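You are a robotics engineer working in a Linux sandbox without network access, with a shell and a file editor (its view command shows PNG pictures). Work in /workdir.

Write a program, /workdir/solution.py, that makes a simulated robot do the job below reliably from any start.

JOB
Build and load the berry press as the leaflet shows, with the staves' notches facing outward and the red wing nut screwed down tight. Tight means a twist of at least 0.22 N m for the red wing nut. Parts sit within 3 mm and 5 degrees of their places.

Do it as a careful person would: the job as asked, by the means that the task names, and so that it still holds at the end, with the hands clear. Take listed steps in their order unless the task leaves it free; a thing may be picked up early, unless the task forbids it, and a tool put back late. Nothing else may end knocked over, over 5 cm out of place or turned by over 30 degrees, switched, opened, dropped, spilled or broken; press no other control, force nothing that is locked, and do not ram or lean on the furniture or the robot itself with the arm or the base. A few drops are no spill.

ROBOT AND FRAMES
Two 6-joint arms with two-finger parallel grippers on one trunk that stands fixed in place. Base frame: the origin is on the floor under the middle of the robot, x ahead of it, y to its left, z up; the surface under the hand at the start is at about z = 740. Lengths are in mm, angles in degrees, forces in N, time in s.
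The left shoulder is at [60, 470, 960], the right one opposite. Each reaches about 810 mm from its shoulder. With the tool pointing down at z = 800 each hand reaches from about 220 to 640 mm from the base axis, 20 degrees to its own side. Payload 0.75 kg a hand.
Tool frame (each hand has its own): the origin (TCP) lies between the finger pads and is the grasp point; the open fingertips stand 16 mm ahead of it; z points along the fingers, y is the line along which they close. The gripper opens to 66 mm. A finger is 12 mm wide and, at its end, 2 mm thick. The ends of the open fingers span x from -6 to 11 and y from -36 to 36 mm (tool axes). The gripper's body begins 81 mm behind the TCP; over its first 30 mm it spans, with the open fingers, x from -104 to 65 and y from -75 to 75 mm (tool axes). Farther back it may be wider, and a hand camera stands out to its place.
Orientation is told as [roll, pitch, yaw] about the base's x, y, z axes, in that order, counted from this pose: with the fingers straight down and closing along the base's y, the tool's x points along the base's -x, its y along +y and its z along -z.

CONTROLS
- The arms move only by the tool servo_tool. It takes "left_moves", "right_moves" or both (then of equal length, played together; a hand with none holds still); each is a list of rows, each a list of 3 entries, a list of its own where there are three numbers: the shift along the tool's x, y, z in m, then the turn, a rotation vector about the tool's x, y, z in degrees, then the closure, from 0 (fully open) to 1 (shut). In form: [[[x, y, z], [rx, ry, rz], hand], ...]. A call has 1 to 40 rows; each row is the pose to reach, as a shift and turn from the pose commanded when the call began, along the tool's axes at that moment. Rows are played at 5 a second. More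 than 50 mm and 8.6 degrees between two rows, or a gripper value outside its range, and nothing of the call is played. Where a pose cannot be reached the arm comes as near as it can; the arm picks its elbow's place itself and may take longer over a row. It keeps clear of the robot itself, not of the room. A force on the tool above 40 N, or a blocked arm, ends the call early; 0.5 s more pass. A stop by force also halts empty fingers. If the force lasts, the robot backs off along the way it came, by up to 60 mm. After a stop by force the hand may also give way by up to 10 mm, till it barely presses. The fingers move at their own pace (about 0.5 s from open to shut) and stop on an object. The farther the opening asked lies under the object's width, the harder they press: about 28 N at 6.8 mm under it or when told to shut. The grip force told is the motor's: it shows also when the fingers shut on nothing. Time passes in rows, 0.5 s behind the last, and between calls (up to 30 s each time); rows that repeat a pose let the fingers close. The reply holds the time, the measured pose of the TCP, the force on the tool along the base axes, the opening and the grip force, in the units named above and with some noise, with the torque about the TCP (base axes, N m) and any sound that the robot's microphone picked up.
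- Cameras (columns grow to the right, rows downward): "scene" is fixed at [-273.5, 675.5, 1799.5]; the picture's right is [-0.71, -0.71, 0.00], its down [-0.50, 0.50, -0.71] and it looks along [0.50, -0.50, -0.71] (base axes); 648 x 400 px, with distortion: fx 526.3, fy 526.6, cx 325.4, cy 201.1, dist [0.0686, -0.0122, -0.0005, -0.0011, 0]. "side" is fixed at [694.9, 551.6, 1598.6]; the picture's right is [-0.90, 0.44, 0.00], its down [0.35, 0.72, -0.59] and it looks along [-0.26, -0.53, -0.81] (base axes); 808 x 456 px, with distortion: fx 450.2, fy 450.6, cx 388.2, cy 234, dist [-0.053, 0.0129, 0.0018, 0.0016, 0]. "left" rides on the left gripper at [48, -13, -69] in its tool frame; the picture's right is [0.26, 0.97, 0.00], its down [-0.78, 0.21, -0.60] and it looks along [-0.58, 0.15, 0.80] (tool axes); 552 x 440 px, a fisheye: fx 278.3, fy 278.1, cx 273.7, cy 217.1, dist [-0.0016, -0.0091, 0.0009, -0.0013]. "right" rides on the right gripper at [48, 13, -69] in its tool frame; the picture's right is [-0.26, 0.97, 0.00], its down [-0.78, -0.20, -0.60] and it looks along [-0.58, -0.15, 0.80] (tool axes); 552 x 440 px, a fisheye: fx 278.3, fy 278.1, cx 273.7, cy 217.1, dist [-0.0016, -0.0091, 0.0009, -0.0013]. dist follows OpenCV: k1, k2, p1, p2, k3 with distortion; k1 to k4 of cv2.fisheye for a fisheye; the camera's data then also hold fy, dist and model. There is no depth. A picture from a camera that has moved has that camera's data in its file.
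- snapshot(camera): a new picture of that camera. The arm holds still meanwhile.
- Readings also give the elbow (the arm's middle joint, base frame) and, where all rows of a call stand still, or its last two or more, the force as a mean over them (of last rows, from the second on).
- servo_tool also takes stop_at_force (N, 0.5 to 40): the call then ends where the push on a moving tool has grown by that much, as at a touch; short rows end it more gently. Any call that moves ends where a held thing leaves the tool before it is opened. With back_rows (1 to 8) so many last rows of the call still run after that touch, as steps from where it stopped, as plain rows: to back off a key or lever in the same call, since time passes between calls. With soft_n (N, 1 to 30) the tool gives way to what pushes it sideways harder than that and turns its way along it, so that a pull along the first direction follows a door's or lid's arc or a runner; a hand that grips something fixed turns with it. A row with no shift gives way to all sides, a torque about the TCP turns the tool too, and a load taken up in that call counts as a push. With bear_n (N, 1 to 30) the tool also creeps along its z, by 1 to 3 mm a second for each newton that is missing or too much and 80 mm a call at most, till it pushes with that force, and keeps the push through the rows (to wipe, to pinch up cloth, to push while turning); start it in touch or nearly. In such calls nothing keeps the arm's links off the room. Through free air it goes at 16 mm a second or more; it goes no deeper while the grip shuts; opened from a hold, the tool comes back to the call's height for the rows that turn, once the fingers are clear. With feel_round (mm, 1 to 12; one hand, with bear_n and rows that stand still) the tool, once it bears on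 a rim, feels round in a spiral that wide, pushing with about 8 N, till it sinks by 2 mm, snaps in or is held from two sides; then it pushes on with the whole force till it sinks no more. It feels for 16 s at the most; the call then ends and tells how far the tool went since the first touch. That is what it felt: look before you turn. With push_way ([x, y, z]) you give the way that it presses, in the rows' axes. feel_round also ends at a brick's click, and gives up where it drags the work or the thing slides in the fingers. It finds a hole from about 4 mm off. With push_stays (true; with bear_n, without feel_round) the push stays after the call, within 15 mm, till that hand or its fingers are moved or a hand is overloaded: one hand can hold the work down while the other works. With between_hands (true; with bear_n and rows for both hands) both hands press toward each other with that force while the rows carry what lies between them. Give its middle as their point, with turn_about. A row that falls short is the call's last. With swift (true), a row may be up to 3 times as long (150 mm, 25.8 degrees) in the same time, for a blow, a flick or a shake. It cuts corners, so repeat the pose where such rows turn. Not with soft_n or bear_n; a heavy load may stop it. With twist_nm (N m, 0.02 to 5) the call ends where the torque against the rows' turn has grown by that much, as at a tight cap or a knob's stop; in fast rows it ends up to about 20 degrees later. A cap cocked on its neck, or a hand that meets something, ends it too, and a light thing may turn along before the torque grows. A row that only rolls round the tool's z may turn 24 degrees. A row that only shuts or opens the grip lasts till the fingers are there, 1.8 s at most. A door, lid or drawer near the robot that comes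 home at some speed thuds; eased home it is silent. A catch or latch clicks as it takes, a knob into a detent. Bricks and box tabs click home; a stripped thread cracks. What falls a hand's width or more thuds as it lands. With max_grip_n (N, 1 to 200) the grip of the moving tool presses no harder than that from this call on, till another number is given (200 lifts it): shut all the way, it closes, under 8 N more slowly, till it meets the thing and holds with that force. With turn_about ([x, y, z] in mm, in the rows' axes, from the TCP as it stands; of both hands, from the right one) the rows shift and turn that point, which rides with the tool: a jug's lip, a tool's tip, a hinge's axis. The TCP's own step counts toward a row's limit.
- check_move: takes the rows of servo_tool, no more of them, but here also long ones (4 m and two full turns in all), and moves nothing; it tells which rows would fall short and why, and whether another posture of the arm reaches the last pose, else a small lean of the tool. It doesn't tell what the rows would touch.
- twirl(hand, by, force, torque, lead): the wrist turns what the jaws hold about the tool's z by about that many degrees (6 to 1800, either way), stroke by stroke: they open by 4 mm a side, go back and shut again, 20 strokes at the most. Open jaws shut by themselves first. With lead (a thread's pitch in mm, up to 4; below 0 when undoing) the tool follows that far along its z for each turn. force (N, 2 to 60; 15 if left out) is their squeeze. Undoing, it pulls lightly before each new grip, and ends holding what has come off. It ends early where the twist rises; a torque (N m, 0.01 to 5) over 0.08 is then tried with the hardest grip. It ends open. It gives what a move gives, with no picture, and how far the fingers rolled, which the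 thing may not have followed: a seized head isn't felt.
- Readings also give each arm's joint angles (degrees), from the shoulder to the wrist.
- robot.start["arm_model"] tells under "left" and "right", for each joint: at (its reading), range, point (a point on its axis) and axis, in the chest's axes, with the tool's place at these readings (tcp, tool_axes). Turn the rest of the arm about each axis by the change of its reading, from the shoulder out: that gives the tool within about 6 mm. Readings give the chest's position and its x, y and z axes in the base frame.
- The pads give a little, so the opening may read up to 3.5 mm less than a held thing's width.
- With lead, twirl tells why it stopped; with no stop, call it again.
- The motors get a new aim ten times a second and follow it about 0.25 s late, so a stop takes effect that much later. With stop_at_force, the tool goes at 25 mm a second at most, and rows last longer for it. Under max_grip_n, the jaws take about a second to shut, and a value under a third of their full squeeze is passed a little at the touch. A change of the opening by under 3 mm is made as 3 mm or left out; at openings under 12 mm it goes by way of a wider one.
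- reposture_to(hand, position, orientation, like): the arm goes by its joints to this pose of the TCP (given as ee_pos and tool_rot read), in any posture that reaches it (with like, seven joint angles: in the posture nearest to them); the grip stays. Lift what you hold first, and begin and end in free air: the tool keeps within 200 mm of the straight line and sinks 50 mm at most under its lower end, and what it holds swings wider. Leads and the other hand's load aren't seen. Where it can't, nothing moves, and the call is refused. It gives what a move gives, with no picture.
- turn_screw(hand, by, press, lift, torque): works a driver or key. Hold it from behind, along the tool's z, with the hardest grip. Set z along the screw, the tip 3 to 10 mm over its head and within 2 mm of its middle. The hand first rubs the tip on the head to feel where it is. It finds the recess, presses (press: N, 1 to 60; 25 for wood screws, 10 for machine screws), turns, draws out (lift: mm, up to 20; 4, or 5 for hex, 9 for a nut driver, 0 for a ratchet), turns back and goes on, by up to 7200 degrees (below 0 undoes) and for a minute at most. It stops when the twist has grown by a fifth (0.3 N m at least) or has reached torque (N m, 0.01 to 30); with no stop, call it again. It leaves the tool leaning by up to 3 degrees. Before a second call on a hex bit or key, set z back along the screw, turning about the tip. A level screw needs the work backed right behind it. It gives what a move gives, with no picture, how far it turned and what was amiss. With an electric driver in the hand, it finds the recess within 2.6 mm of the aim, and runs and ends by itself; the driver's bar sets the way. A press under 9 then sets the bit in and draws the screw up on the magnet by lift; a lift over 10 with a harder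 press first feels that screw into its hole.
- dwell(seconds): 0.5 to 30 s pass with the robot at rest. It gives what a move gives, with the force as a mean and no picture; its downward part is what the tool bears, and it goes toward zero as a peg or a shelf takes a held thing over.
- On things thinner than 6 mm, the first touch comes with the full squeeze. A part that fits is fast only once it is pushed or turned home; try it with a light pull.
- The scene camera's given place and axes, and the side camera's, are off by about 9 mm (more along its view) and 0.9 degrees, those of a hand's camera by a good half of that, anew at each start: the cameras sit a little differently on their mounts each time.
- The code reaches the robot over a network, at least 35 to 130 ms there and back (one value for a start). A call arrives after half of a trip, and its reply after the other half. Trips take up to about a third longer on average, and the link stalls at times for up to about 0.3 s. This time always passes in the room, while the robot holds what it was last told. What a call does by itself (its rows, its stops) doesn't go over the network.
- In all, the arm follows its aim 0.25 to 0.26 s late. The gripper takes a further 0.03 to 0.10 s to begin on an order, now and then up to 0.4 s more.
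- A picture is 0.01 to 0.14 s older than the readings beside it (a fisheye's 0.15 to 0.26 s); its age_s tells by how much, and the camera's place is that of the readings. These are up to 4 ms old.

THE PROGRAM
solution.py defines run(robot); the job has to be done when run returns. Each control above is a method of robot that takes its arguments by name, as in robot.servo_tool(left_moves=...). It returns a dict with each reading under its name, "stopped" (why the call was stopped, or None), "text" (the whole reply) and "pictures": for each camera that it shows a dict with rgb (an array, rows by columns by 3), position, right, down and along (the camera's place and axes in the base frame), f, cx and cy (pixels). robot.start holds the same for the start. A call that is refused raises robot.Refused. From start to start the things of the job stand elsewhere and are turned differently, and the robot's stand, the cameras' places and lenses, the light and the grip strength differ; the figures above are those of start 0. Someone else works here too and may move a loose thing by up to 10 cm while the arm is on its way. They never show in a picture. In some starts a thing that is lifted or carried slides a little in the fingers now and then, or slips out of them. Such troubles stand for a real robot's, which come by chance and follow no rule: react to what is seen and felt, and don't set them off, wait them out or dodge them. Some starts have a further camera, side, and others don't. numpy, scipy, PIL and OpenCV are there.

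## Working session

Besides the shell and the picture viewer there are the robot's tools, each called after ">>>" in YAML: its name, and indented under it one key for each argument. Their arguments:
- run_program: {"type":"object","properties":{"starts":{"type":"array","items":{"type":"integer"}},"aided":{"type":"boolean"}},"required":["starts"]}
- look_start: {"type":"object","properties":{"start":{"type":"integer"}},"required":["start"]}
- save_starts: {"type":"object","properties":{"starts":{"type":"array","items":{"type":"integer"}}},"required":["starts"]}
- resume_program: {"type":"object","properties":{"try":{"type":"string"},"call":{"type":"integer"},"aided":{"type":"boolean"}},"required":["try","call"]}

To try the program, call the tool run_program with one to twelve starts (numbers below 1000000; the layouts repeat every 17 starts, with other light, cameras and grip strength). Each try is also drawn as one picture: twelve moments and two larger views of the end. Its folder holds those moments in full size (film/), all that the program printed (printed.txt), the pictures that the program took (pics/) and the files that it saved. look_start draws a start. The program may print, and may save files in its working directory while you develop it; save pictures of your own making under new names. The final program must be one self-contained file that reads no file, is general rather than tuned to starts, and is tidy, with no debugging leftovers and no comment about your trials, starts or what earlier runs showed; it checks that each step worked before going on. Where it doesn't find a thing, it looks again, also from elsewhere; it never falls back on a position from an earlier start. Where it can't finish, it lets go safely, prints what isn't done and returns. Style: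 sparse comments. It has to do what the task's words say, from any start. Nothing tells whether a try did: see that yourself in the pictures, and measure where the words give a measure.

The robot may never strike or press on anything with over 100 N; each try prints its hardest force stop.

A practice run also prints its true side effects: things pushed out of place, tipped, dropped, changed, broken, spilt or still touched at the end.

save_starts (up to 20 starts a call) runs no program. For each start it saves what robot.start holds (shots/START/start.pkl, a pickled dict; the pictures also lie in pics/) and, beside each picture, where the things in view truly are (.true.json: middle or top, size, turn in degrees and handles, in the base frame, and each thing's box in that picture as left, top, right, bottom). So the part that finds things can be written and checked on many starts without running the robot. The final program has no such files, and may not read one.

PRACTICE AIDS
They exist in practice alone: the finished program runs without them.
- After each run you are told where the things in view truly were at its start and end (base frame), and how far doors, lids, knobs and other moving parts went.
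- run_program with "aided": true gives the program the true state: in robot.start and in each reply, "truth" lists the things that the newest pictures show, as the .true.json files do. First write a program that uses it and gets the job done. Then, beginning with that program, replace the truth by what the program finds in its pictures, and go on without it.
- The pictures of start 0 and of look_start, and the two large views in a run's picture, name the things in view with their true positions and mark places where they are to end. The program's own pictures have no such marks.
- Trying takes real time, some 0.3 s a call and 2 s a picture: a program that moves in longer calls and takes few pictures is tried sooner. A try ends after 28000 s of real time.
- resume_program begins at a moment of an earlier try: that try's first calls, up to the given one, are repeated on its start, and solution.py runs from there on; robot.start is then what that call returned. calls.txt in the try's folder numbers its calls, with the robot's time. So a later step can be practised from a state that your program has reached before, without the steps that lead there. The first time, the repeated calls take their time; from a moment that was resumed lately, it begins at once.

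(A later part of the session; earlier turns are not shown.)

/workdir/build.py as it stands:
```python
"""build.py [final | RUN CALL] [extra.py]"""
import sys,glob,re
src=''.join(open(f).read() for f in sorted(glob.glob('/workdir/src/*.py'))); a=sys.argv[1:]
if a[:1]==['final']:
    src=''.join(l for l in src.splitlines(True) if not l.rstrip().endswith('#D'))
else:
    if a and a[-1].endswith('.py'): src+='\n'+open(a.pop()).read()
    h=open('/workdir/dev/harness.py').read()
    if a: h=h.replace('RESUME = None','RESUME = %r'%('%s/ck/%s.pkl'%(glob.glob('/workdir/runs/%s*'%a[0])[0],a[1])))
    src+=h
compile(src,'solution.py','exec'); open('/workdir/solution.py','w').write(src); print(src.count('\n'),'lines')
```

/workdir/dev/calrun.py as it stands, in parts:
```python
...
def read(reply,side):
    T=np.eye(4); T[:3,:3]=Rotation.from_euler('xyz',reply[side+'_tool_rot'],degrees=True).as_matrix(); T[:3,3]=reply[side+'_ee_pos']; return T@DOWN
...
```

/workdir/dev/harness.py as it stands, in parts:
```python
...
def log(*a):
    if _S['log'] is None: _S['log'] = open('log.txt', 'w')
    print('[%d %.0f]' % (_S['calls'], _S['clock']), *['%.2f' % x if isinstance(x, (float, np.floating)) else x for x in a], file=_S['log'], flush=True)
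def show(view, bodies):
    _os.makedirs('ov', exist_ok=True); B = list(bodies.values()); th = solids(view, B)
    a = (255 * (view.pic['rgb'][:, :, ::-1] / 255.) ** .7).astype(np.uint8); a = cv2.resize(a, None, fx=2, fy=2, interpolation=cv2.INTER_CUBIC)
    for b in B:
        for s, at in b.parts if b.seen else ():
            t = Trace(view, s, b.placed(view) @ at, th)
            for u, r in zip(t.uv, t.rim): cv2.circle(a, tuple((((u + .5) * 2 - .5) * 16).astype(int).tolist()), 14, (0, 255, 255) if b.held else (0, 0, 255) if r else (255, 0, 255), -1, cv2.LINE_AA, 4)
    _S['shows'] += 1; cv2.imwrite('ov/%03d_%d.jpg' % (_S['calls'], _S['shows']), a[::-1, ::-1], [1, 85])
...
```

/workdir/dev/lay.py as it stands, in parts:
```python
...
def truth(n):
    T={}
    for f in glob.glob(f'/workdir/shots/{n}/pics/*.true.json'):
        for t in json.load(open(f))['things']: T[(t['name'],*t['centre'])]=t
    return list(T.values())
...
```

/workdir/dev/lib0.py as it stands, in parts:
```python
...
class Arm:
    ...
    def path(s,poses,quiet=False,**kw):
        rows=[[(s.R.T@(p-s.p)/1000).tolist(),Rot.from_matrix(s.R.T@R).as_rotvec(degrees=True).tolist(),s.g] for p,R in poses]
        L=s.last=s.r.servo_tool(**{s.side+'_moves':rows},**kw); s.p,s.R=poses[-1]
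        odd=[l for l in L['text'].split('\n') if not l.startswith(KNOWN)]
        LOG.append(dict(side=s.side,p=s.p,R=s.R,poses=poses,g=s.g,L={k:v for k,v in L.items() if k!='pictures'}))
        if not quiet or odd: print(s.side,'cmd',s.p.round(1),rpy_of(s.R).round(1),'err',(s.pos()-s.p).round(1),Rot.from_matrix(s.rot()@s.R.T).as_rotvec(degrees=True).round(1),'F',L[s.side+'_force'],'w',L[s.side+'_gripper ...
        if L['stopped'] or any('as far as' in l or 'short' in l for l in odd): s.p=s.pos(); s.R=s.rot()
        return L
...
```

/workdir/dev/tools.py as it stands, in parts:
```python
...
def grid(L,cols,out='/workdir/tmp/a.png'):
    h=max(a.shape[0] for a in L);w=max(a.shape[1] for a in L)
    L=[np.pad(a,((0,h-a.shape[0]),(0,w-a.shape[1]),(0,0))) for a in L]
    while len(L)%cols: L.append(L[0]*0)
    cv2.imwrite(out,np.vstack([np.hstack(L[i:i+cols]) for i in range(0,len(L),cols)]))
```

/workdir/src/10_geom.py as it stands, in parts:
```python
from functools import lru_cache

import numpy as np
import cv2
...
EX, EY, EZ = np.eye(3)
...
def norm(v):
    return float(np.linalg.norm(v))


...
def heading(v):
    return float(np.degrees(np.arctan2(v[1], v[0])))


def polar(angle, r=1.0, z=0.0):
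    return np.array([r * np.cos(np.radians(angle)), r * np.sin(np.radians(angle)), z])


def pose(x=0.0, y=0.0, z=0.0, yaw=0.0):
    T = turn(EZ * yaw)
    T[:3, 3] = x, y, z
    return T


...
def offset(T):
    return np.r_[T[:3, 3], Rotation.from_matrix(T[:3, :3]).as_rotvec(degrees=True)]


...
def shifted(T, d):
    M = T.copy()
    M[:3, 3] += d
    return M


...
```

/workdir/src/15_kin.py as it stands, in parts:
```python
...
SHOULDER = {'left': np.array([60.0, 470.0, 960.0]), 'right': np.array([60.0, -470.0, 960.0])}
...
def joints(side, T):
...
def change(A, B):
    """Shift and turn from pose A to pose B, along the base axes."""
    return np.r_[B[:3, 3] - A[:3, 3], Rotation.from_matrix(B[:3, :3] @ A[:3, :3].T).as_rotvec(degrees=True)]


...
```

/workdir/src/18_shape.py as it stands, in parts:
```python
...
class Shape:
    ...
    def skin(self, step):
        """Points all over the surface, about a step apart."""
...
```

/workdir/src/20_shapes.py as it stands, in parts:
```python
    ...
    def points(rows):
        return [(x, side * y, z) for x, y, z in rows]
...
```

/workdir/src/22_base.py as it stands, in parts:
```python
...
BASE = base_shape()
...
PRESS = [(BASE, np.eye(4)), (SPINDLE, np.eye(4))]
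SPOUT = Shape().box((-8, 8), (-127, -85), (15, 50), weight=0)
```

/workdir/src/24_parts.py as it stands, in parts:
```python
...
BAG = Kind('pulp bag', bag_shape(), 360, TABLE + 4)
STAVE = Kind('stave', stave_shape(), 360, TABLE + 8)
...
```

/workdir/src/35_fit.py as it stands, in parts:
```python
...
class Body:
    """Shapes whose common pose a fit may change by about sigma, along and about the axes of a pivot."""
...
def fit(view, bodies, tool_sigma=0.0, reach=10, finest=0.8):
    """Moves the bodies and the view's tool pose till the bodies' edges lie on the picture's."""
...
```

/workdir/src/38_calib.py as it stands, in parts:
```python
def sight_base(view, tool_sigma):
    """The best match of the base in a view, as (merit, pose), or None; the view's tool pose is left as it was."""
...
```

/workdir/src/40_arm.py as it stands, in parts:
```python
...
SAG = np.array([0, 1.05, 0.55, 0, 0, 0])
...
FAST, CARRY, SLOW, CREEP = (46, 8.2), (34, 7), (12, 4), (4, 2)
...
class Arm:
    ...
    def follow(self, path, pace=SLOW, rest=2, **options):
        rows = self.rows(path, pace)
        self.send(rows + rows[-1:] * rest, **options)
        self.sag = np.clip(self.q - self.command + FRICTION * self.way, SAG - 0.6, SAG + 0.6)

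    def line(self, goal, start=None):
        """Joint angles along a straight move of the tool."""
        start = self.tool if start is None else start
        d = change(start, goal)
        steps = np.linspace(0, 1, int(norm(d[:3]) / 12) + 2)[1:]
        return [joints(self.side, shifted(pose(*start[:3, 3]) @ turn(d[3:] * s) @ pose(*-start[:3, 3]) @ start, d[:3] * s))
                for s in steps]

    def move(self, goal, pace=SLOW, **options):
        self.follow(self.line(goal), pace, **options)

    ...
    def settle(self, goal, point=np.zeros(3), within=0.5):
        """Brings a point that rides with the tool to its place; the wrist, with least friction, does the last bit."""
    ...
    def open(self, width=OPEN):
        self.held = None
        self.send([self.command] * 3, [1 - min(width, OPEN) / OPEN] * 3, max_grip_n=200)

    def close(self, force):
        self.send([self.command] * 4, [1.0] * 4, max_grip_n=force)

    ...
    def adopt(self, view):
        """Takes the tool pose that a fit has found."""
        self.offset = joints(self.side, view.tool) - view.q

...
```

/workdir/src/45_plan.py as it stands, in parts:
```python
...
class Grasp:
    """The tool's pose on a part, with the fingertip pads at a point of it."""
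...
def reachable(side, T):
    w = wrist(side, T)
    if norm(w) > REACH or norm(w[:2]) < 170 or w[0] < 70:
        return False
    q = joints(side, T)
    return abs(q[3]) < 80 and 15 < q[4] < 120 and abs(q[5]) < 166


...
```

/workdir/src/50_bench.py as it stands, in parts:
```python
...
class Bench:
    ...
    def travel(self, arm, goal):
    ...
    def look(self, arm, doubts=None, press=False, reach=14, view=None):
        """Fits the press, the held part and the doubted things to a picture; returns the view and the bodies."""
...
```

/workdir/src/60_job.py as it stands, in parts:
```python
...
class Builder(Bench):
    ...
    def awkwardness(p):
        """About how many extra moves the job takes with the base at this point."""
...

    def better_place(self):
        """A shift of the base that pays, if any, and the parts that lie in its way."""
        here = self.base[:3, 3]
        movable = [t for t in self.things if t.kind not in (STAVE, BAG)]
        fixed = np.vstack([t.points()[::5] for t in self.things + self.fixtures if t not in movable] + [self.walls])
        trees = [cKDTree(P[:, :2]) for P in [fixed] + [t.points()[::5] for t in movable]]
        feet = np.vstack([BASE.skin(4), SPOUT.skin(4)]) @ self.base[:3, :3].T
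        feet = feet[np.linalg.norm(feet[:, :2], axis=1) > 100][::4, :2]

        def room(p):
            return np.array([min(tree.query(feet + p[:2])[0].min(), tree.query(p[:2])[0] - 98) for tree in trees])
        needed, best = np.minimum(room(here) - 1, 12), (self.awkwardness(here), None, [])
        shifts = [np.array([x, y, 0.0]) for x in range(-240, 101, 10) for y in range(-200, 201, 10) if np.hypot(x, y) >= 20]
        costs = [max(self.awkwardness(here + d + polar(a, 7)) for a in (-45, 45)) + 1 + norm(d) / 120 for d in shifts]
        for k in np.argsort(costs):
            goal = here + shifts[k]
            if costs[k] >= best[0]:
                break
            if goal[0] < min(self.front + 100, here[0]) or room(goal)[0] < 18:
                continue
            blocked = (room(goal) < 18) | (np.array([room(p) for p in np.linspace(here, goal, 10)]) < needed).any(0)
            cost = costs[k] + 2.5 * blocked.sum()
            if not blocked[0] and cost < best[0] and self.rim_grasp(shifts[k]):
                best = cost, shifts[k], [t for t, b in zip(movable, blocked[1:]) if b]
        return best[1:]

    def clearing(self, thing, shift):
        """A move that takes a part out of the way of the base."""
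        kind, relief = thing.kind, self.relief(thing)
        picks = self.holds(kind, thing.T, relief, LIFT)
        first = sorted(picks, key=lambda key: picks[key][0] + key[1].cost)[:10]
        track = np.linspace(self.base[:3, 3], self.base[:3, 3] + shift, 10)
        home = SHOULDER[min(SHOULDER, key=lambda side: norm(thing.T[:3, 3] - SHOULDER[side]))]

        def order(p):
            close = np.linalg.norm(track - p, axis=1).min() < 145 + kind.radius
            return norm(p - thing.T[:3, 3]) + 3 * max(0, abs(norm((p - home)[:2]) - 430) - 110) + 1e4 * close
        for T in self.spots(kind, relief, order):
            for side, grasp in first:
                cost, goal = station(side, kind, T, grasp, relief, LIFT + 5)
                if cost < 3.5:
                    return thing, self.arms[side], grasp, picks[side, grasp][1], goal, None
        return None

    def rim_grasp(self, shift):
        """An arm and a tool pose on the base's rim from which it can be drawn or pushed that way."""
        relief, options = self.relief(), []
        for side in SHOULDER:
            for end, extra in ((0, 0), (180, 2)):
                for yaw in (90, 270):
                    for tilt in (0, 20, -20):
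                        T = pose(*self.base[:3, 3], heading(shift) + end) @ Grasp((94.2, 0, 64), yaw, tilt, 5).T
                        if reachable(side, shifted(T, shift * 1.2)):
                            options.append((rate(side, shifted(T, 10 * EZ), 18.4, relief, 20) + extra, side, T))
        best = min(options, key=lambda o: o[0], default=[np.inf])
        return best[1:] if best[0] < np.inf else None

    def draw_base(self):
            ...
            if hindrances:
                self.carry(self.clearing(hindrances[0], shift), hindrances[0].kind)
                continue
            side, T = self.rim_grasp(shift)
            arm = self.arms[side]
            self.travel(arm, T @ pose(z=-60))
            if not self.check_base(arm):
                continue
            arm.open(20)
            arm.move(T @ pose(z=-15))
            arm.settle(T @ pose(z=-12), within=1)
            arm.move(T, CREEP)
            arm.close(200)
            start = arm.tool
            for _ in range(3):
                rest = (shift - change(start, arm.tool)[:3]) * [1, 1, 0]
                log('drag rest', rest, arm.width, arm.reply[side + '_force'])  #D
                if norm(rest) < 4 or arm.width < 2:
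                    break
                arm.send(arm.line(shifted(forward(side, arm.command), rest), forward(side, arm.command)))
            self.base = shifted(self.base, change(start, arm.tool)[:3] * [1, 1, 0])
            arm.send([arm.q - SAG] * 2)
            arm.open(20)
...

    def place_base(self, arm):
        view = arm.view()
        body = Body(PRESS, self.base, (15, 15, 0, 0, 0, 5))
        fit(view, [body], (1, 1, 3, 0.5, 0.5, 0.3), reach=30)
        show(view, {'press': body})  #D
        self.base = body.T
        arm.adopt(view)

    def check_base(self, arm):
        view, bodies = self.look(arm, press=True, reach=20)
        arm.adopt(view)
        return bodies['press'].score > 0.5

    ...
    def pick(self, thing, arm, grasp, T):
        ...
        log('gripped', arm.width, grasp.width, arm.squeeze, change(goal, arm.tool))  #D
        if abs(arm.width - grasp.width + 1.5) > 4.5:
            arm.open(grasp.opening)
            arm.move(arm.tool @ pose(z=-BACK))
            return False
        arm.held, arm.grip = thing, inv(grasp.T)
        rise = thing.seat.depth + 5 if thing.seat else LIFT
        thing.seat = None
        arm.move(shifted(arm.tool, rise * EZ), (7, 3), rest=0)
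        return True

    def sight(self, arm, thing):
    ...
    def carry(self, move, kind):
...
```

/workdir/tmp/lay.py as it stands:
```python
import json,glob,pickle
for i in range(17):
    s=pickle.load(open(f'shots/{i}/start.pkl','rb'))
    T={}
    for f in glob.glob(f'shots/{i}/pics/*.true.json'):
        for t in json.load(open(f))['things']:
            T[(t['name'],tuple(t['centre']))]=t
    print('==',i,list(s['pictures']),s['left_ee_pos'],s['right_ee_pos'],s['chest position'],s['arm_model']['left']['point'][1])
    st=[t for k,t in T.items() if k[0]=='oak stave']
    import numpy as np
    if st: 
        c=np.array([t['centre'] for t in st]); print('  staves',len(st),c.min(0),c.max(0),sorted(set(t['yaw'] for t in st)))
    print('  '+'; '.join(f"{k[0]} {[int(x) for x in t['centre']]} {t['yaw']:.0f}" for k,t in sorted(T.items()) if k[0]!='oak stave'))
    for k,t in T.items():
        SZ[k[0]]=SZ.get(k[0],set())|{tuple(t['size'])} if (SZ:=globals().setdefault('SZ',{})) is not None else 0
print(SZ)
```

```bash
cd /workdir && cat runs/012_start0/log.txt | cut -c1-400; ls runs/012_start0 runs/012_start0/ov; cat runs/009_start0/calls.txt | cut -c1-300 | head -30; cat runs/009_start0/printed.txt | head -40
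```

```text
[17 20] left mount [-1.7 -1.9  1.1 -0.1 -0.  -0.2] [np.float64(0.89), np.float64(0.89), np.float64(0.89)]
[30 34] right mount [-2.4  0.4 -1.1 -0.8  0.3  0.1] [np.float64(0.88), np.float64(0.88), np.float64(0.87)]
[30 34] base [386.5  19.  740.    0.    0.  -84.2] {'left': array([-0.3, -0.3,  0.6,  1.1, -2.1, -0.9]), 'right': array([-0.2, -0.1,  0.2, -0. , -1.2, -1.7])} front 212.00
[30 34] found hoop [297.9 272.3 740.   -0.   -0.   98.2] 0.69
[30 34] group rack [532.1 309.3 748.   -0.    0.  116.8] 0.54
[30 34] group tray [ 306.5 -186.8  744.    -0.    -0.    90.1] 0.43
[30 34] found wing nut [ 479.3 -335.5  740.    -0.    -0.   114.4] 0.76
[30 34] found plate [ 516.3 -166.4  740.     0.    -0.    -0. ] 0.65
[30 34] found block [ 387.6 -318.8  740.    -0.    -0.    78.6] 0.75
[30 34] found block [ 399.1 -452.8  740.    -0.     0.   106.1] 0.74
[30 34] found half board [ 457.5 -537.1  740.    -0.    -0.    13.3] 0.44
[30 34] found half board [ 304.2 -460.1  740.     0.    -0.   -73.1] 0.34
[30 34] MARK survey real 50
[30 34] base at [386.5  19.  740.    0.    0.  -84.2] awkward 105.57 shift [-70.  30.   0.]
[31 51] arrived [-4.4 -1.9 -4.3 -0.1  0.5 -0.1]
[39 61] settled [ 0.6 -0.8  2.5 -0.1  0.1 -0.3]
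[41 64] drag rest [-70.  30.   0.] 6.10 [1.2, -8.2, 7.0]
[42 66] STOPPED stopped in row 6 (left hand): the force on the tool passed its limit at 40 N (the readings are from after the stop); the commanded pose is now the measured one clock: 65.5
left_ee_pos: [288.2, 69.9, 815.5]
left_tool_rot: [0.8, 19.1, -113.6]
left_force: [-6.4, 12.5, 0.5]
left_wrist_torque: [-0.16, -0.07, -0.14]
left_gripper_width: 6.5
left_grasp_force: 27.7
left_joint angles: [66.5, 40.1, 0.0, 79.3, -15.1, 73.9, -41.4]
left_elbow: [155.0, 250.9, 1151.0]
rig
[42 66] Traceback (most recent call last):
  File "solution.py", line 1611, in run
    try: _run(_Rec(robot))
         ~~~~^^^^^^^^^^^^^
  File "solution.py", line 1552, in run
    builder.build()
    ~~~~~~~~~~~~~^^
  File "solution.py", line 1536, in build
    step()
    ~~~~^^
  File "solution.py", line 1308, in draw_base
    arm.send(arm.line(shifted(forward(side, arm.command), rest), forward(side, arm.command)))
    ~~~~~~~~^^^^^^^^^^^^^^^^^^^^^^^^^^^^^^^^^^^^^^^^^^^^^^^^^^^^^^^^^^^^^^^^^^^^^^^^^^^^^^^^^
  File "solution.py", line 825, in send
    raise Slipped(self.reply['stopped'])
<run_path>.Slipped: stopped in row 6 (left hand): the force on the tool passed its limit at 40 N (the readings are from after the stop); the commanded pose is now the measured one

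[42 66] END real 77
runs/012_start0:
calls.txt
ck
film
film.png
log.txt
ov
pics
printed.txt
rec.pkl
solution.py

runs/012_start0/ov:
032_1.jpg
1 1.8 s servo_tool
2 4.0 s servo_tool
3 4.1 s snapshot
4 6.5 s servo_tool
5 6.6 s snapshot
6 8.6 s servo_tool
7 8.7 s snapshot
8 9.9 s servo_tool
9 11.2 s servo_tool
10 12.4 s servo_tool
11 13.6 s servo_tool
12 14.8 s servo_tool
13 16.0 s servo_tool
14 17.4 s servo_tool
15 18.8 s servo_tool
16 20.2 s servo_tool
17 21.6 s servo_tool
18 21.7 s snapshot
19 22.9 s servo_tool
20 24.6 s servo_tool
21 26.1 s servo_tool
left cmd [325.  102.5 900. ] [ 0.   0.  35.5] err [ 3.6 -2.6  5.8] [-0.6 -0.5 -0. ] F [-0.3, 0.4, 2.7] w 19.4 []
left cmd [325.  102.5 835. ] [ 0.   0.  35.5] err [ 1.9 -2.6  7.6] [-0.5 -0.5  0.2] F [0.7, -1.4, 3.2] w 19.4 []
left cmd [325.  102.5 802. ] [ 0.   0.  35.5] err [ 2.7 -3.3 15.6] [-0.8 -0.7 -0. ] F [-4.5, 6.7, 21.0] w 17.3 []
left cmd [325.  102.5 802. ] [ 0.   0.  35.5] err [ 3.3 -3.8 12.5] [-0.8 -0.8 -1.5] F [-3.3, 4.8, 14.1] w 6.5 []
left cmd [322.1 106.6 808. ] [ 0.   0.  35.5] err [ 6.  -7.5  6.4] [-1.2 -1.1 -1.5] F [9.8, -12.4, 3.9] w 6.5 []
left cmd [319.2 110.7 808. ] [ 0.   0.  35.5] err [  8.8 -11.3   6.2] [-1.9 -1.5 -1.6] F [14.0, -18.7, -0.9] w 6.5 []
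left cmd [316.3 114.7 808. ] [ 0.   0.  35.5] err [ 10.1 -13.7   6.3] [-2.5 -2.1 -1.6] F [18.1, -24.7, -2.9] w 6.5 []
left cmd [313.4 118.8 808. ] [ 0.   0.  35.5] err [ 10.3 -14.8   6.5] [-2.4 -2.  -1.5] F [18.2, -25.4, -4.9] w 6.5 []
left cmd [310.5 122.9 808. ] [ 0.   0.  35.5] err [ 10.9 -15.6   6.7] [-2.5 -2.1 -1.4] F [16.8, -24.9, -3.9] w 6.5 []
left cmd [307.6 126.9 808. ] [ 0.   0.  35.5] err [ 11.  -15.6   6.9] [-2.5 -2.1 -1.3] F [16.8, -23.9, -0.3] w 6.5 []
left cmd [301.8 135.1 808. ] [ 0.   0.  35.5] err [ 11.1 -16.2   7.3] [-2.6 -2.2 -1.2] F [16.1, -24.9, 0.3] w 6.5 []
left cmd [296.  143.2 808. ] [ 0.   0.  35.5] err [ 11.7 -16.5   7.7] [-2.6 -2.2 -1. ] F [16.6, -26.4, 0.7] w 6.5 []
left cmd [290.2 151.4 808. ] [ 0.   0.  35.5] err [ 11.9 -17.    8.1] [-2.7 -2.3 -1. ] F [17.0, -24.3, 0.4] w 6.5 []
left cmd [284.4 159.5 808. ] [ 0.   0.  35.5] err [ 13.5 -18.7   9.1] [-3.1 -2.5 -1. ] F [17.1, -24.4, -1.9] w 6.5 []
left cmd [289. 153. 808.] [ 0.   0.  35.5] err [  8.7 -12.3   9.3] [-2.5 -2.1 -0.9] F [4.8, -7.6, -2.3] w 6.5 []
left cmd [289. 153. 808.] [ 0.   0.  35.5] err [ 5.1 -6.8  6.9] [-1.5 -1.  -0.4] F [2.5, -5.6, 2.8] w 21.2 []
left cmd [289. 153. 908.] [ 0.   0.  35.5] err [-0.7  1.8 -7.6] [ 0.7  0.5 -0.1] F [0.8, -0.3, -5.6] w 20.2 []
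```

```bash
cd /workdir && python3 - <<'E'
import re
p='src/60_job.py'; s=open(p).read()
a=s.index("            arm.close(200)\n            start = arm.tool"); b=s.index("            arm.open(20)\n            arm.sag = SAG")
s=s[:a]+"            arm.close(200)\n            self.drag(arm, shift)\n"+s[b:]
s=s.replace('''    def place_base(self, arm):''','''    def drag(self, arm, shift):
        """Draws the base by its rim, taking some of its weight so that it slides easily."""
        start, moved, lift = arm.tool, np.zeros(3), 8
        aim = shifted(start, lift * EZ)
        for _ in range(14):
            if norm(shift - moved) < 5 or arm.width < 2:
                break
            last, aim = aim, shifted(aim, (shift - moved) * min(1, 35 / norm(shift - moved)))
            arm.sag = SAG
            try:
                arm.follow(arm.line(aim, last), (3, 2), rest=0)
            except Slipped:
                lift = min(lift + 3, 14)
                aim = shifted(start, change(start, arm.tool)[:3] * [1, 1, 0] + lift * EZ)
            moved = change(start, arm.tool)[:3] * [1, 1, 0]
            log('drag', change(start, arm.tool), change(arm.tool, aim)[:3], arm.width, arm.reply[arm.side + '_force'])  #D
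        self.base = shifted(self.base, moved)
        arm.sag = SAG
        arm.follow([joints(arm.side, shifted(start, moved))], CREEP)

    def place_base(self, arm):''')
open(p,'w').write(s)
E
python3 build.py 012_start0 30
```

```text
1625 lines
```

>>> resume_program:
  try: "012_start0"
  call: 30

```text
start 0: the program ran to its end; ended at 198 s after 92 calls; force stops 1, the hardest at 43 N; side effects: bp bag1 is still touched; bp base is still touched; picture: runs/013_start0/film.png
truly, at the start (base frame, mm): press base middle [372.0, 18.0, 848.0], turned -84.0 degrees; oak stave middle [458.0, 373.0, 795.0], turned -63.0 degrees; oak stave middle [479.0, 334.0, 795.0], turned -63.0 degrees; oak stave middle [499.0, 295.0, 795.0], turned -63.0 degrees; oak stave middle [519.0, 255.0, 795.0], turned -63.0 degrees; oak stave middle [539.0, 216.0, 795.0], turned -63.0 degrees; oak stave middle [512.0, 400.0, 795.0], turned -63.0 degrees; oak stave middle [532.0, 361.0, 795.0], turned -63.0 degrees; oak stave middle [552.0, 322.0, 795.0], turned -63.0 degrees; oak stave middle [572.0, 283.0, 795.0], turned -63.0 degrees; oak stave middle [592.0, 244.0, 795.0], turned -63.0 degrees; green hoop middle [291.0, 272.0, 748.0], turned -82.0 degrees; pulp bag middle [336.0, -188.0, 775.0], turned -89.0 degrees; half board middle [301.0, -461.0, 760.0], turned -73.0 degrees; press block middle [383.0, -319.0, 758.0], turned 79.0 degrees; pulp bag middle [266.0, -189.0, 775.0], turned 91.0 degrees
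truly, at the end (base frame, mm): press base middle [358.0, 24.0, 848.0], turned -85.0 degrees; oak stave middle [458.0, 373.0, 795.0], turned -63.0 degrees; oak stave middle [479.0, 334.0, 795.0], turned -63.0 degrees; oak stave middle [499.0, 295.0, 795.0], turned -63.0 degrees; oak stave middle [519.0, 255.0, 795.0], turned -63.0 degrees; oak stave middle [539.0, 216.0, 795.0], turned -63.0 degrees; oak stave middle [512.0, 400.0, 795.0], turned -63.0 degrees; oak stave middle [532.0, 361.0, 795.0], turned -63.0 degrees; oak stave middle [552.0, 322.0, 795.0], turned -63.0 degrees; oak stave middle [572.0, 283.0, 795.0], turned -63.0 degrees; oak stave middle [592.0, 244.0, 795.0], turned -63.0 degrees; green hoop middle [291.0, 272.0, 748.0], turned -82.0 degrees; pulp bag middle [336.0, -188.0, 775.0], turned -89.0 degrees; half board middle [301.0, -461.0, 760.0], turned -73.0 degrees; press block middle [383.0, -319.0, 758.0], turned 79.0 degrees; pulp bag middle [352.0, 67.0, 843.0], turned 11.0 degrees
 ~~~~~~~~^^^^^^^^^^^^^^^^^^^^^^^^^^^^^^^^^^^^^^^^^^^^^
  File "solution.py", line 854, in move
    self.follow(self.line(goal), pace, **options)
    ~~~~~~~~~~~^^^^^^^^^^^^^^^^^^^^^^^^^^^^^^^^^^
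  File "solution.py", line 842, in follow
    self.send(rows + rows[-1:] * rest, **options)
    ~~~~~~~~~^^^^^^^^^^^^^^^^^^^^^^^^^^^^^^^^^^^^
  File "solution.py", line 825, in send
    raise Slipped(self.reply['stopped'])
<run_path>.Slipped: stopped in row 10 (right hand): the force on the tool passed its limit at 43 N (the readings are from after the stop); the commanded pose is now the measured one
```

```bash
cd /workdir && grep -v '^left_\|^rig\|^  ' runs/013_start0/log.txt | cut -c1-200; ls runs/013_start0/ov
```

```text
[30 0] base at [386.5  19.  740.    0.    0.  -84.2] awkward 105.57 shift [-70.  30.   0.]
[31 40] arrived [-4.2 -2.6 -2.8 -0.3  0.2 -0.3]
[35 46] settled [ 0.5 -0.1  0.  -0.1 -0.1 -0.3]
[38 54] STOPPED stopped in row 16 (left hand): the held thing left the tool; the commanded pose is now the measured one clock: 53.6
ri
[38 54] drag [-28.1  10.5   6.9  -0.3   0.1  -0.2] [0.  0.  4.1] 0.00 [-0.9, 2.3, -0.2]
[43 62] base at [379.3  26.4 740.   -0.   -0.  -86.6] awkward 105.47 shift [-60.  30.   0.]
[45 66] arrived [-1.1  2.   0.9 -0.1  0.1 -0. ]
[51 72] settled [-0.2  0.8  2.1 -0.5  0.1 -0. ]
[54 78] STOPPED stopped in row 10 (left hand): the held thing left the tool; the commanded pose is now the measured one clock: 78.2
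[54 78] drag [-12.3   5.9   7.6  -0.4  -0.1  -0. ] [0.  0.  3.4] 0.00 [-0.6, 1.5, 1.2]
[59 87] base at [377.9  28.3 740.   -0.   -0.  -87.6] awkward 105.44 shift [-60.  20.   0.]
[61 92] arrived [-2.1 -0.7  5.3  0.4 -0.8 -0. ]
[62 97] arrived [-4.8  4.  -2.8 -0.   0.3  0.5]
[68 103] settled [ 0.1 -1.  -1.  -0.1  0.6 -0.2]
[71 110] drag [-1.  -1.9  0.3 -0.5 -0.2 -3.3] [-32.2  13.    7.7] 6.10 [17.5, 19.8, -10.7]
[72 114] drag [-2.5 -2.5  0.6 -1.2 -1.5 -3.8] [-63.5  25.8   7.4] 6.10 [9.1, -17.7, -5.5]
[73 116] STOPPED stopped in row 7 (right hand): the arm was blocked; the commanded pose is now the measured one clock: 115.9
[73 116] drag [-2.7 -1.9  1.2 -2.1 -2.  -3.9] [0.  0.  9.8] 6.10 [2.2, 5.1, 1.0]
[74 120] drag [-3.1 -3.8  1.8 -0.4 -0.4 -3. ] [-32.3  14.4   9.2] 6.10 [17.2, 22.4, -12.8]
[75 123] drag [-5.8 -5.2  2.7 -2.2 -1.1 -4.3] [-61.8  29.3   8.3] 6.50 [4.5, -25.7, 2.2]
[76 125] STOPPED stopped in row 6 (right hand): the arm was blocked; the commanded pose is now the measured one clock: 125.0
[76 125] drag [-5.6 -2.4  2.4 -2.2 -1.8 -4.3] [ 0.   0.  11.6] 6.10 [1.8, 3.9, 2.1]
[77 129] drag [-6.9 -5.3  3.  -1.  -0.2 -2.6] [-31.1  16.3  11. ] 6.10 [3.4, -11.3, -5.9]
[78 132] STOPPED stopped in row 13 (right hand): the held thing left the tool; the commanded pose is now the measured one clock: 132.1
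[78 132] drag [-59.5  19.4  10.   -0.5   0.4  -0.7] [0. 0. 4.] 0.00 [1.2, 0.9, 0.4]
[83 141] base at [330.8  57.9 740.    0.    0.  -88. ] awkward 1.46 shift None
[83 141] MARK draw_base real 149
[83 141] plan pulp bag 0 cost 5.6 22 [81, 74]
[83 141] move right 55 lean 12 [ 271.5 -186.9  744. ] [360.3  59.  790. ] True
[85 145] arrived [ 0.9  1.3 -0.1  0.1 -0.2 -0. ]
[86 145] sight pulp bag score 0.81 merit 0.76 [-2.8  1.2 -0.  -0.  -0.   0.3] [ 0.7  1.9  9.5 -0.3  1.5  0. ]
[89 150] settled [ 0.9  0.1  1.2 -0.3 -0.3  0.1]
[91 153] settled [-0.7 -0.9 -1.3 -0.2  0.2 -0. ]
[92 155] gripped 33.80 33.62 16.00 [0.6 1.1 2.3 0.4 0.2 0.1]
[95 166] arrived [-5.9 10.6 20.9  2.9 -0.9  0.3]
[96 166] aim press 0.15 held 0.09 [ 0.  -0.  -0.   0.   0.1 -0. ] [ 0.5  0.3 -1.5  0.1 -0.1  0. ]
[104 177] settled [ -3.   -3.1 -18.1   0.6   2.6  -0.4]
[105 177] aim press 0.16 held 0.07 [-0.1  0.   0.1 -0.  -0.1  0.1] [ 0.7  0.1 -0.2  0.4  0.2 -0.1]
[105 177] gate [ -3.6  -3.3 -18.    0.3   2.5  -0.3]
[112 186] settled [ -3.   -1.8 -19.2  -1.3   0.3  -0.2]
[113 186] aim press 0.17 held 0.05 [ 0.2 -0.   0.1 -0.  -0.  -0. ] [-0.2 -0.2  1.5  0.3 -0.1 -0. ]
[113 186] gate [ -2.8  -2.1 -20.9  -1.6   0.4  -0.1]
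[120 195] settled [ -3.   -1.4 -20.9  -1.8  -0.1  -0.2]
[121 195] aim press 0.17 held 0.05 [-0.3  0.  -0.   0.  -0.1 -0.1] [-0.8  0.3  0.  -0.1  0.  -0. ]
[121 195] gate [ -2.1  -1.3 -20.8  -1.6  -0.2  -0.3]
[122 198] STOPPED stopped in row 10 (right hand): the force on the tool passed its limit at 43 N (the readings are from after the stop); the commanded pose is now the measured one clock: 198.2
[122 198] Traceback (most recent call last):
<run_path>.Slipped: stopped in row 10 (right hand): the force on the tool passed its limit at 43 N (the readings are from after the stop); the commanded pose is now the measured one

[122 198] END real 228
032_1.jpg
043_2.jpg
046_3.jpg
059_4.jpg
063_5.jpg
083_6.jpg
086_7.jpg
096_8.jpg
105_9.jpg
113_10.jpg
121_11.jpg
```

```bash
cd /workdir/dev && python3 - <<'E'
from lay import *
for n in range(17):
    T=truth(n); b=[t for t in T if 'base' in t['name']][0]; y=np.radians(b['yaw']); c=np.array(b['centre'][:2])+9.5*np.array([-np.sin(y),np.cos(y)])
    d=lambda p:(int(np.hypot(p[0]-60,p[1]-470)),int(np.hypot(p[0]-60,p[1]+470)))
    S=[d(t['centre'])[0] for t in T if 'stave' in t['name']]
    print(n,c.round(),int(b['yaw']),d(c),'staves',min(S),max(S),[(t['name'][-5:],*d(t['centre'])) for t in T if t['name'][0] not in 'o' and 'base' not in t['name']])
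E
rm -f ../tmp/a.png; python3 lay.py
```

```text
0 [381.  19.] -84 (553, 585) staves 409 578 [(' hoop', 304, 777), ('p bag', 713, 394), ('board', 961, 241), ('block', 852, 356), ('p bag', 690, 348)]
1 [554.  52.] -100 (647, 719) staves 530 610 [(' hoop', 375, 889), ('p bag', 733, 498), ('board', 835, 346), ('block', 963, 561), ('p bag', 708, 440)]
2 [462. 165.] -84 (504, 751) staves 432 500 [(' hoop', 277, 955), ('p bag', 601, 490), ('board', 754, 400), ('block', 630, 635), ('p bag', 557, 471)]
3 [387. -57.] -89 (620, 527) staves 507 643 [(' hoop', 389, 772), ('p bag', 819, 416), ('board', 1028, 215), ('block', 715, 701), ('p bag', 796, 354)]
4 [484. 124.] -82 (547, 730) staves 428 548 [(' hoop', 306, 880), ('p bag', 650, 515), ('board', 801, 383), ('block', 742, 622), ('p bag', 628, 461)]
5 [378. 161.] -94 (443, 707) staves 396 484 [(' hoop', 287, 901), ('p bag', 580, 523), ('board', 689, 330), ('block', 711, 592), ('p bag', 554, 483)]
6 [420.  49.] -108 (553, 631) staves 441 530 [(' hoop', 327, 841), ('p bag', 694, 410), ('board', 850, 481), ('block', 738, 555), ('p bag', 673, 363)]
7 [338. -49.] -78 (588, 504) staves 408 537 [(' hoop', 337, 689), ('p bag', 803, 289), ('board', 1043, 363), ('block', 671, 659), ('p bag', 767, 253)]
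8 [465. 134.] -88 (526, 727) staves 497 575 [(' hoop', 364, 928), ('p bag', 689, 504), ('board', 839, 337), ('block', 763, 663), ('p bag', 658, 454)]
9 [454. 121.] 97 (526, 709) staves 450 562 [(' hoop', 311, 883), ('p bag', 641, 493), ('board', 806, 280), ('block', 660, 577), ('p bag', 614, 448)]
10 [424. -20.] -96 (610, 579) staves 486 556 [(' hoop', 403, 735), ('p bag', 770, 425), ('board', 1068, 446), ('block', 898, 618), ('p bag', 738, 373)]
11 [430. 117.] 96 (511, 693) staves 446 564 [(' hoop', 294, 898), ('p bag', 687, 516), ('board', 773, 335), ('block', 642, 902), ('p bag', 640, 481)]
12 [406.  33.] -86 (557, 610) staves 448 585 [(' hoop', 325, 818), ('p bag', 701, 422), ('board', 827, 225), ('block', 526, 472), ('p bag', 674, 378)]
13 [555. 113.] -7 (610, 765) staves 428 546 [(' hoop', 299, 895), ('p bag', 711, 484), ('board', 838, 395), ('block', 482, 639), ('p bag', 659, 455)]
14 [410.  84.] -88 (521, 655) staves 421 540 [(' hoop', 302, 834), ('p bag', 687, 442), ('board', 827, 389), ('block', 726, 661), ('p bag', 663, 395)]
15 [412.  81.] -97 (525, 653) staves 491 559 [(' hoop', 291, 942), ('p bag', 683, 485), ('board', 784, 294), ('block', 825, 694), ('p bag', 648, 441)]
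16 [350. -31.] -89 (578, 526) staves 428 501 [(' hoop', 290, 741), ('p bag', 768, 318), ('board', 963, 178), ('block', 975, 385), ('p bag', 745, 272)]
```

View /workdir/tmp/a.png

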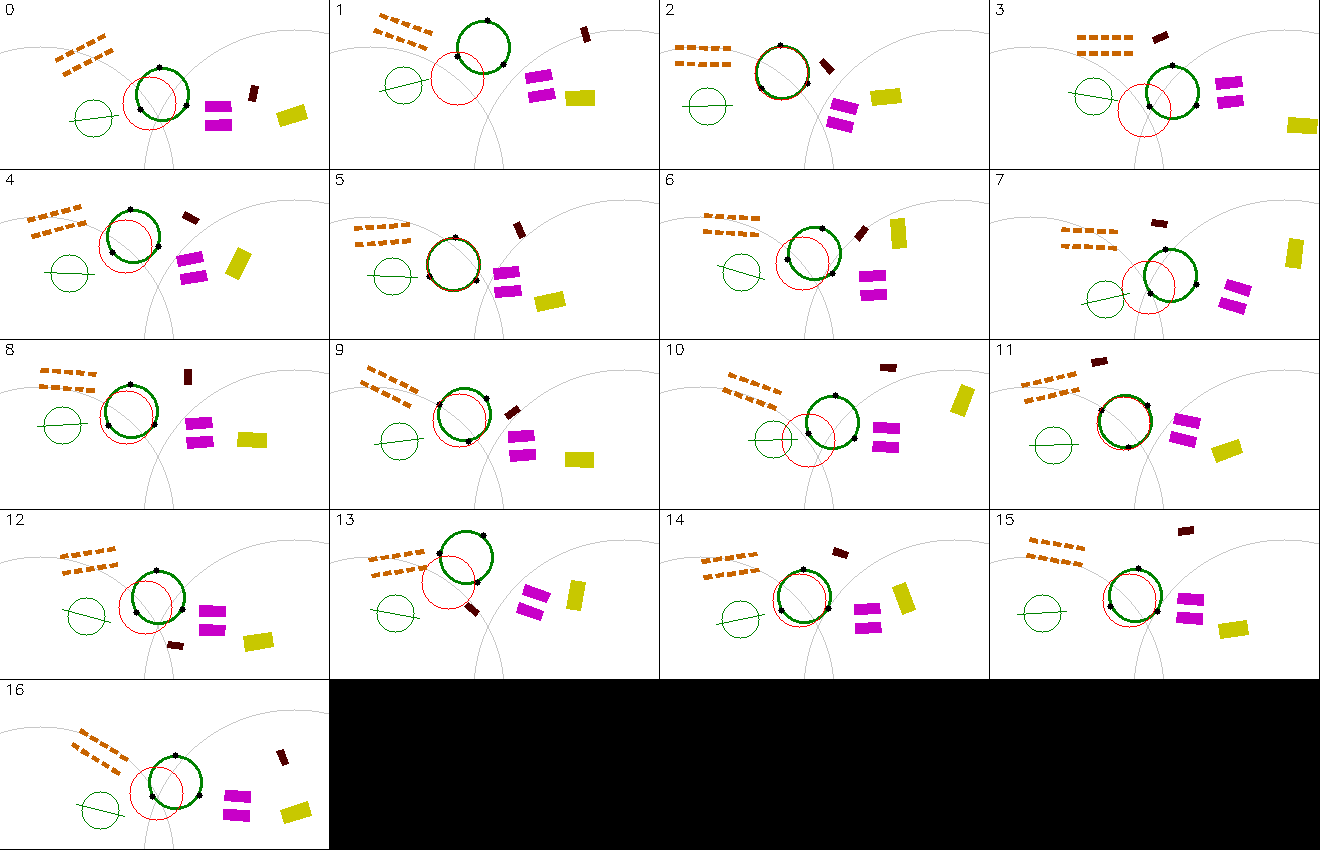

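```bash
cd /workdir && cat > dev/ov.py <<'E'
"""ov.py RUN cols scale name... [CROP=l,t,r,b env, in 2x px]"""
import sys,glob,os,cv2
from tools import grid
d=sorted(glob.glob('/workdir/runs/%s*'%sys.argv[1]))[0]; s=float(sys.argv[3]); L=[]
crop=[int(x) for x in os.environ.get('CROP','100,200,1004,880').split(',')]
for n in sys.argv[4:]:
    for f in sorted(glob.glob(f'{d}/ov/{int(n):03d}_*'))[-1:]:
        a=cv2.imread(f)[crop[1]:crop[3],crop[0]:crop[2]]; a=cv2.resize(a,None,fx=s,fy=s,interpolation=cv2.INTER_AREA); cv2.putText(a,n,(4,14),0,.5,(0,255,255)); L.append(a)
if os.path.exists('/workdir/tmp/a.png'): os.remove('/workdir/tmp/a.png')
grid(L,int(sys.argv[2]))
E
cd dev && CROP=0,0,1104,880 python3 ov.py 013 2 0.6 32 43 86 96
```

```text
(no output)
```

View /workdir/tmp/a.png

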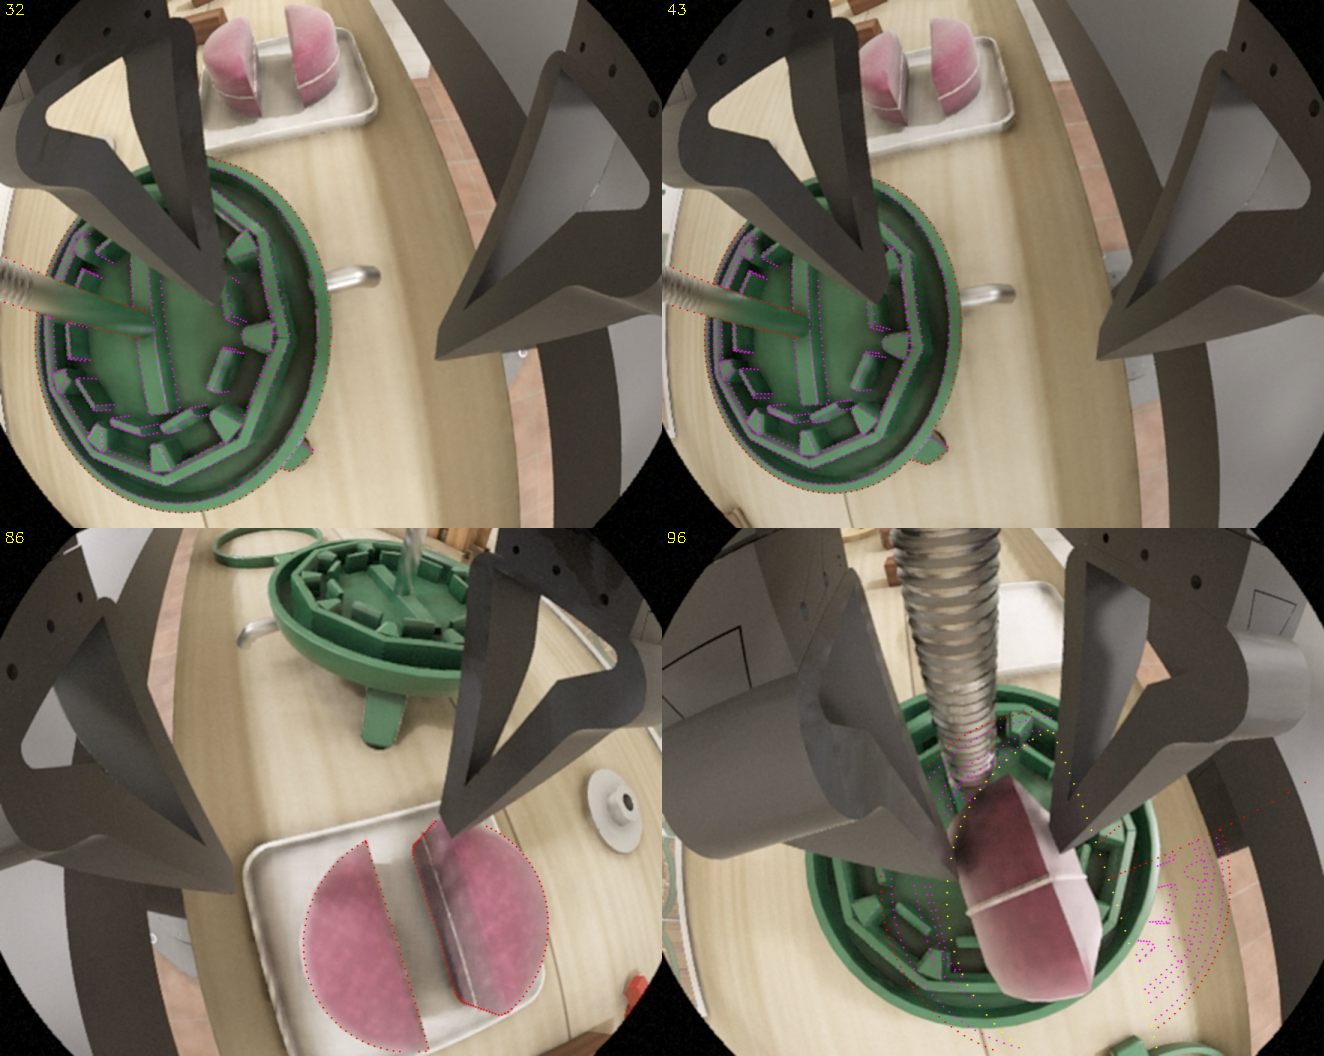

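```bash
cd /workdir && python3 - <<'E'
p='src/60_job.py'; s=open(p).read()
a=s.index("    def better_place(self):"); b=s.index("    def clearing(self")
s=s[:a]+'''    def better_place(self):
        """A pull on the base that pays, if any: the arm, the shift, and the parts that lie in the way."""
        here = self.base[:3, 3]
        movable = [t for t in self.things if t.kind not in (STAVE, BAG)]
        fixed = np.vstack([t.points()[::5] for t in self.things + self.fixtures if t not in movable] + [self.walls])
        trees = [cKDTree(P[:, :2]) for P in [fixed] + [t.points()[::5] for t in movable]]
        feet = np.vstack([BASE.skin(4), SPOUT.skin(4)]) @ self.base[:3, :3].T
        feet = feet[np.linalg.norm(feet[:, :2], axis=1) > 100][::4, :2]

        def room(p):
            return np.array([min(tree.query(feet + p[:2])[0].min(), tree.query(p[:2])[0] - 98) for tree in trees])
        needed, best = np.minimum(room(here) - 1, 12), (self.awkwardness(here), None, None, [])
        for side, aslant, length in product(SHOULDER, (0, 6, -6, 12, -12), range(20, 200, 10)):
            shift = polar(heading(SHOULDER[side] - here) + aslant, length)
            goal = here + shift
            cost = max(self.awkwardness(goal + polar(a, 7)) for a in (-45, 45)) + 1 + length / 120 + abs(aslant) / 24
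            if cost >= best[0] or goal[0] < min(self.front + 100, here[0]) or room(goal)[0] < 18:
                continue
            blocked = (room(goal) < 18) | (np.array([room(p) for p in np.linspace(here, goal, 10)]) < needed).any(0)
            cost += 2.5 * blocked.sum()
            if not blocked[0] and cost < best[0] and self.rim_grasp(side, shift) is not None:
                best = cost, side, shift, [t for t, b in zip(movable, blocked[1:]) if b]
        return best[1:]

'''+s[b:]
a=s.index("    def rim_grasp(self"); b=s.index("    def check_base(self")
s=s[:a]+'''    def rim_grasp(self, side, shift):
        """A tool pose on the base's rim from which an arm can draw it that way."""
        poses = [pose(*self.base[:3, 3], heading(shift)) @ Grasp((94.2, 0, 59.5), yaw, 0, 5).T for yaw in (90, 270)]
        return next((T for T in poses if reachable(side, T) and reachable(side, shifted(T, 1.3 * shift))), None)

    def draw_base(self):
        for _ in range(8):
            side, shift, hindrances = self.better_place()
            log('base at', offset(self.base), 'awkward', self.awkwardness(self.base[:3, 3]), 'shift', side, shift)  #D
            if shift is None:
                return
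            if hindrances:
                self.carry(self.clearing(hindrances[0], shift), hindrances[0].kind)
                continue
            arm, T = self.arms[side], self.rim_grasp(side, shift)
            self.travel(arm, T @ pose(z=-60))
            if not self.check_base(arm):
                continue
            arm.open(15)
            arm.move(T @ pose(z=-24))
            arm.settle(T @ pose(z=-20), within=1)
            arm.move(T, CREEP)
            arm.close(200)
            self.drag(arm, shift)
            arm.open(15)
            arm.sag = SAG
            arm.move(arm.tool @ pose(z=-70))
            arm.open()
            self.place_base(arm)

    def drag(self, arm, shift):
        """Draws the base by its rim, with a slight upward pull so that it slides easily."""
        start, moved = arm.tool, np.zeros(3)
        aim = shifted(start, 2 * EZ)
        for _ in range(14):
            if norm(shift - moved) < 5 or arm.width < 2:
                break
            last, aim = aim, shifted(aim, (shift - moved) * min(1, 30 / norm(shift - moved)))
            arm.sag = SAG
            try:
                arm.follow(arm.line(aim, last), (3, 2), rest=0)
            except Slipped:
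                aim = shifted(start, change(start, arm.tool)[:3] * [1, 1, 0] + 4 * EZ)
            moved = change(start, arm.tool)[:3] * [1, 1, 0]
            log('drag', change(start, arm.tool), change(arm.tool, aim)[:3], arm.width, arm.reply[arm.side + '_force'])  #D
        arm.sag = SAG
        arm.follow([joints(arm.side, shifted(start, moved))], CREEP)

    def place_base(self, arm):
        view = arm.view()
        found = sight_base(view, (1, 1, 3, 0.5, 0.5, 0.3))
        if found:
            body = Body(PRESS, found[1], (8, 8, 0, 0, 0, 3))
            fit(view, [body], (1, 1, 3, 0.5, 0.5, 0.3))
            show(view, {'press': body})  #D
            self.base = body.T
            arm.adopt(view)

'''+s[b:]
s=s.replace('''        arm.move(shifted(arm.tool, rise * EZ), (7, 3), rest=0)
        return True''','''        arm.move(shifted(arm.tool, rise * EZ), (7, 3), rest=0)
        b = self.look(arm)[1][thing]; log('lifted %.2f' % b.score, b.d)  #D
        return True''')
open(p,'w').write(s)
p='src/10_geom.py'; s=open(p).read()
s=s.replace("from functools import lru_cache\n","from functools import lru_cache\nfrom itertools import product\n"); open(p,'w').write(s)
E
python3 build.py 012_start0 30
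```

```text
1616 lines
```

>>> resume_program:
  try: "012_start0"
  call: 30

```text
start 0: the program ran to its end; ended at 74 s after 23 calls; force stops 1, the hardest at 42 N; side effects: bp base is still touched; picture: runs/014_start0/film.png
truly, at the start (base frame, mm): press base middle [372.0, 18.0, 848.0], turned -84.0 degrees; oak stave middle [458.0, 373.0, 795.0], turned -63.0 degrees; oak stave middle [479.0, 334.0, 795.0], turned -63.0 degrees; oak stave middle [499.0, 295.0, 795.0], turned -63.0 degrees; oak stave middle [519.0, 255.0, 795.0], turned -63.0 degrees; oak stave middle [539.0, 216.0, 795.0], turned -63.0 degrees; oak stave middle [512.0, 400.0, 795.0], turned -63.0 degrees; oak stave middle [532.0, 361.0, 795.0], turned -63.0 degrees; oak stave middle [552.0, 322.0, 795.0], turned -63.0 degrees; oak stave middle [572.0, 283.0, 795.0], turned -63.0 degrees; oak stave middle [592.0, 244.0, 795.0], turned -63.0 degrees; green hoop middle [291.0, 272.0, 748.0], turned -82.0 degrees; pulp bag middle [336.0, -188.0, 775.0], turned -89.0 degrees; half board middle [301.0, -461.0, 760.0], turned -73.0 degrees; press block middle [383.0, -319.0, 758.0], turned 79.0 degrees; pulp bag middle [266.0, -189.0, 775.0], turned 91.0 degrees
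truly, at the end (base frame, mm): press base middle [346.0, 43.0, 854.0], turned -85.0 degrees; oak stave middle [458.0, 373.0, 795.0], turned -63.0 degrees; oak stave middle [479.0, 334.0, 795.0], turned -63.0 degrees; oak stave middle [499.0, 295.0, 795.0], turned -63.0 degrees; oak stave middle [519.0, 255.0, 795.0], turned -63.0 degrees; oak stave middle [539.0, 216.0, 795.0], turned -63.0 degrees; oak stave middle [512.0, 400.0, 795.0], turned -63.0 degrees; oak stave middle [532.0, 361.0, 795.0], turned -63.0 degrees; oak stave middle [552.0, 322.0, 795.0], turned -63.0 degrees; oak stave middle [572.0, 283.0, 795.0], turned -63.0 degrees; oak stave middle [592.0, 244.0, 795.0], turned -63.0 degrees; green hoop middle [291.0, 272.0, 748.0], turned -82.0 degrees; pulp bag middle [336.0, -188.0, 775.0], turned -89.0 degrees; half board middle [301.0, -461.0, 760.0], turned -73.0 degrees; press block middle [383.0, -319.0, 758.0], turned 79.0 degrees; pulp bag middle [266.0, -189.0, 775.0], turned 91.0 degrees
 @ pose(z=-60))
    ~~~~~~~~~~~^^^^^^^^^^^^^^^^^^^^^^
  File "solution.py", line 1118, in travel
    arm.follow(path, CARRY if arm.held else FAST)
    ~~~~~~~~~~^^^^^^^^^^^^^^^^^^^^^^^^^^^^^^^^^^^
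  File "solution.py", line 843, in follow
    self.send(rows + rows[-1:] * rest, **options)
    ~~~~~~~~~^^^^^^^^^^^^^^^^^^^^^^^^^^^^^^^^^^^^
  File "solution.py", line 826, in send
    raise Slipped(self.reply['stopped'])
<run_path>.Slipped: stopped in row 5 (left hand): the force on the tool passed its limit at 42 N (the readings are from after the stop); the commanded pose is now the measured one
```

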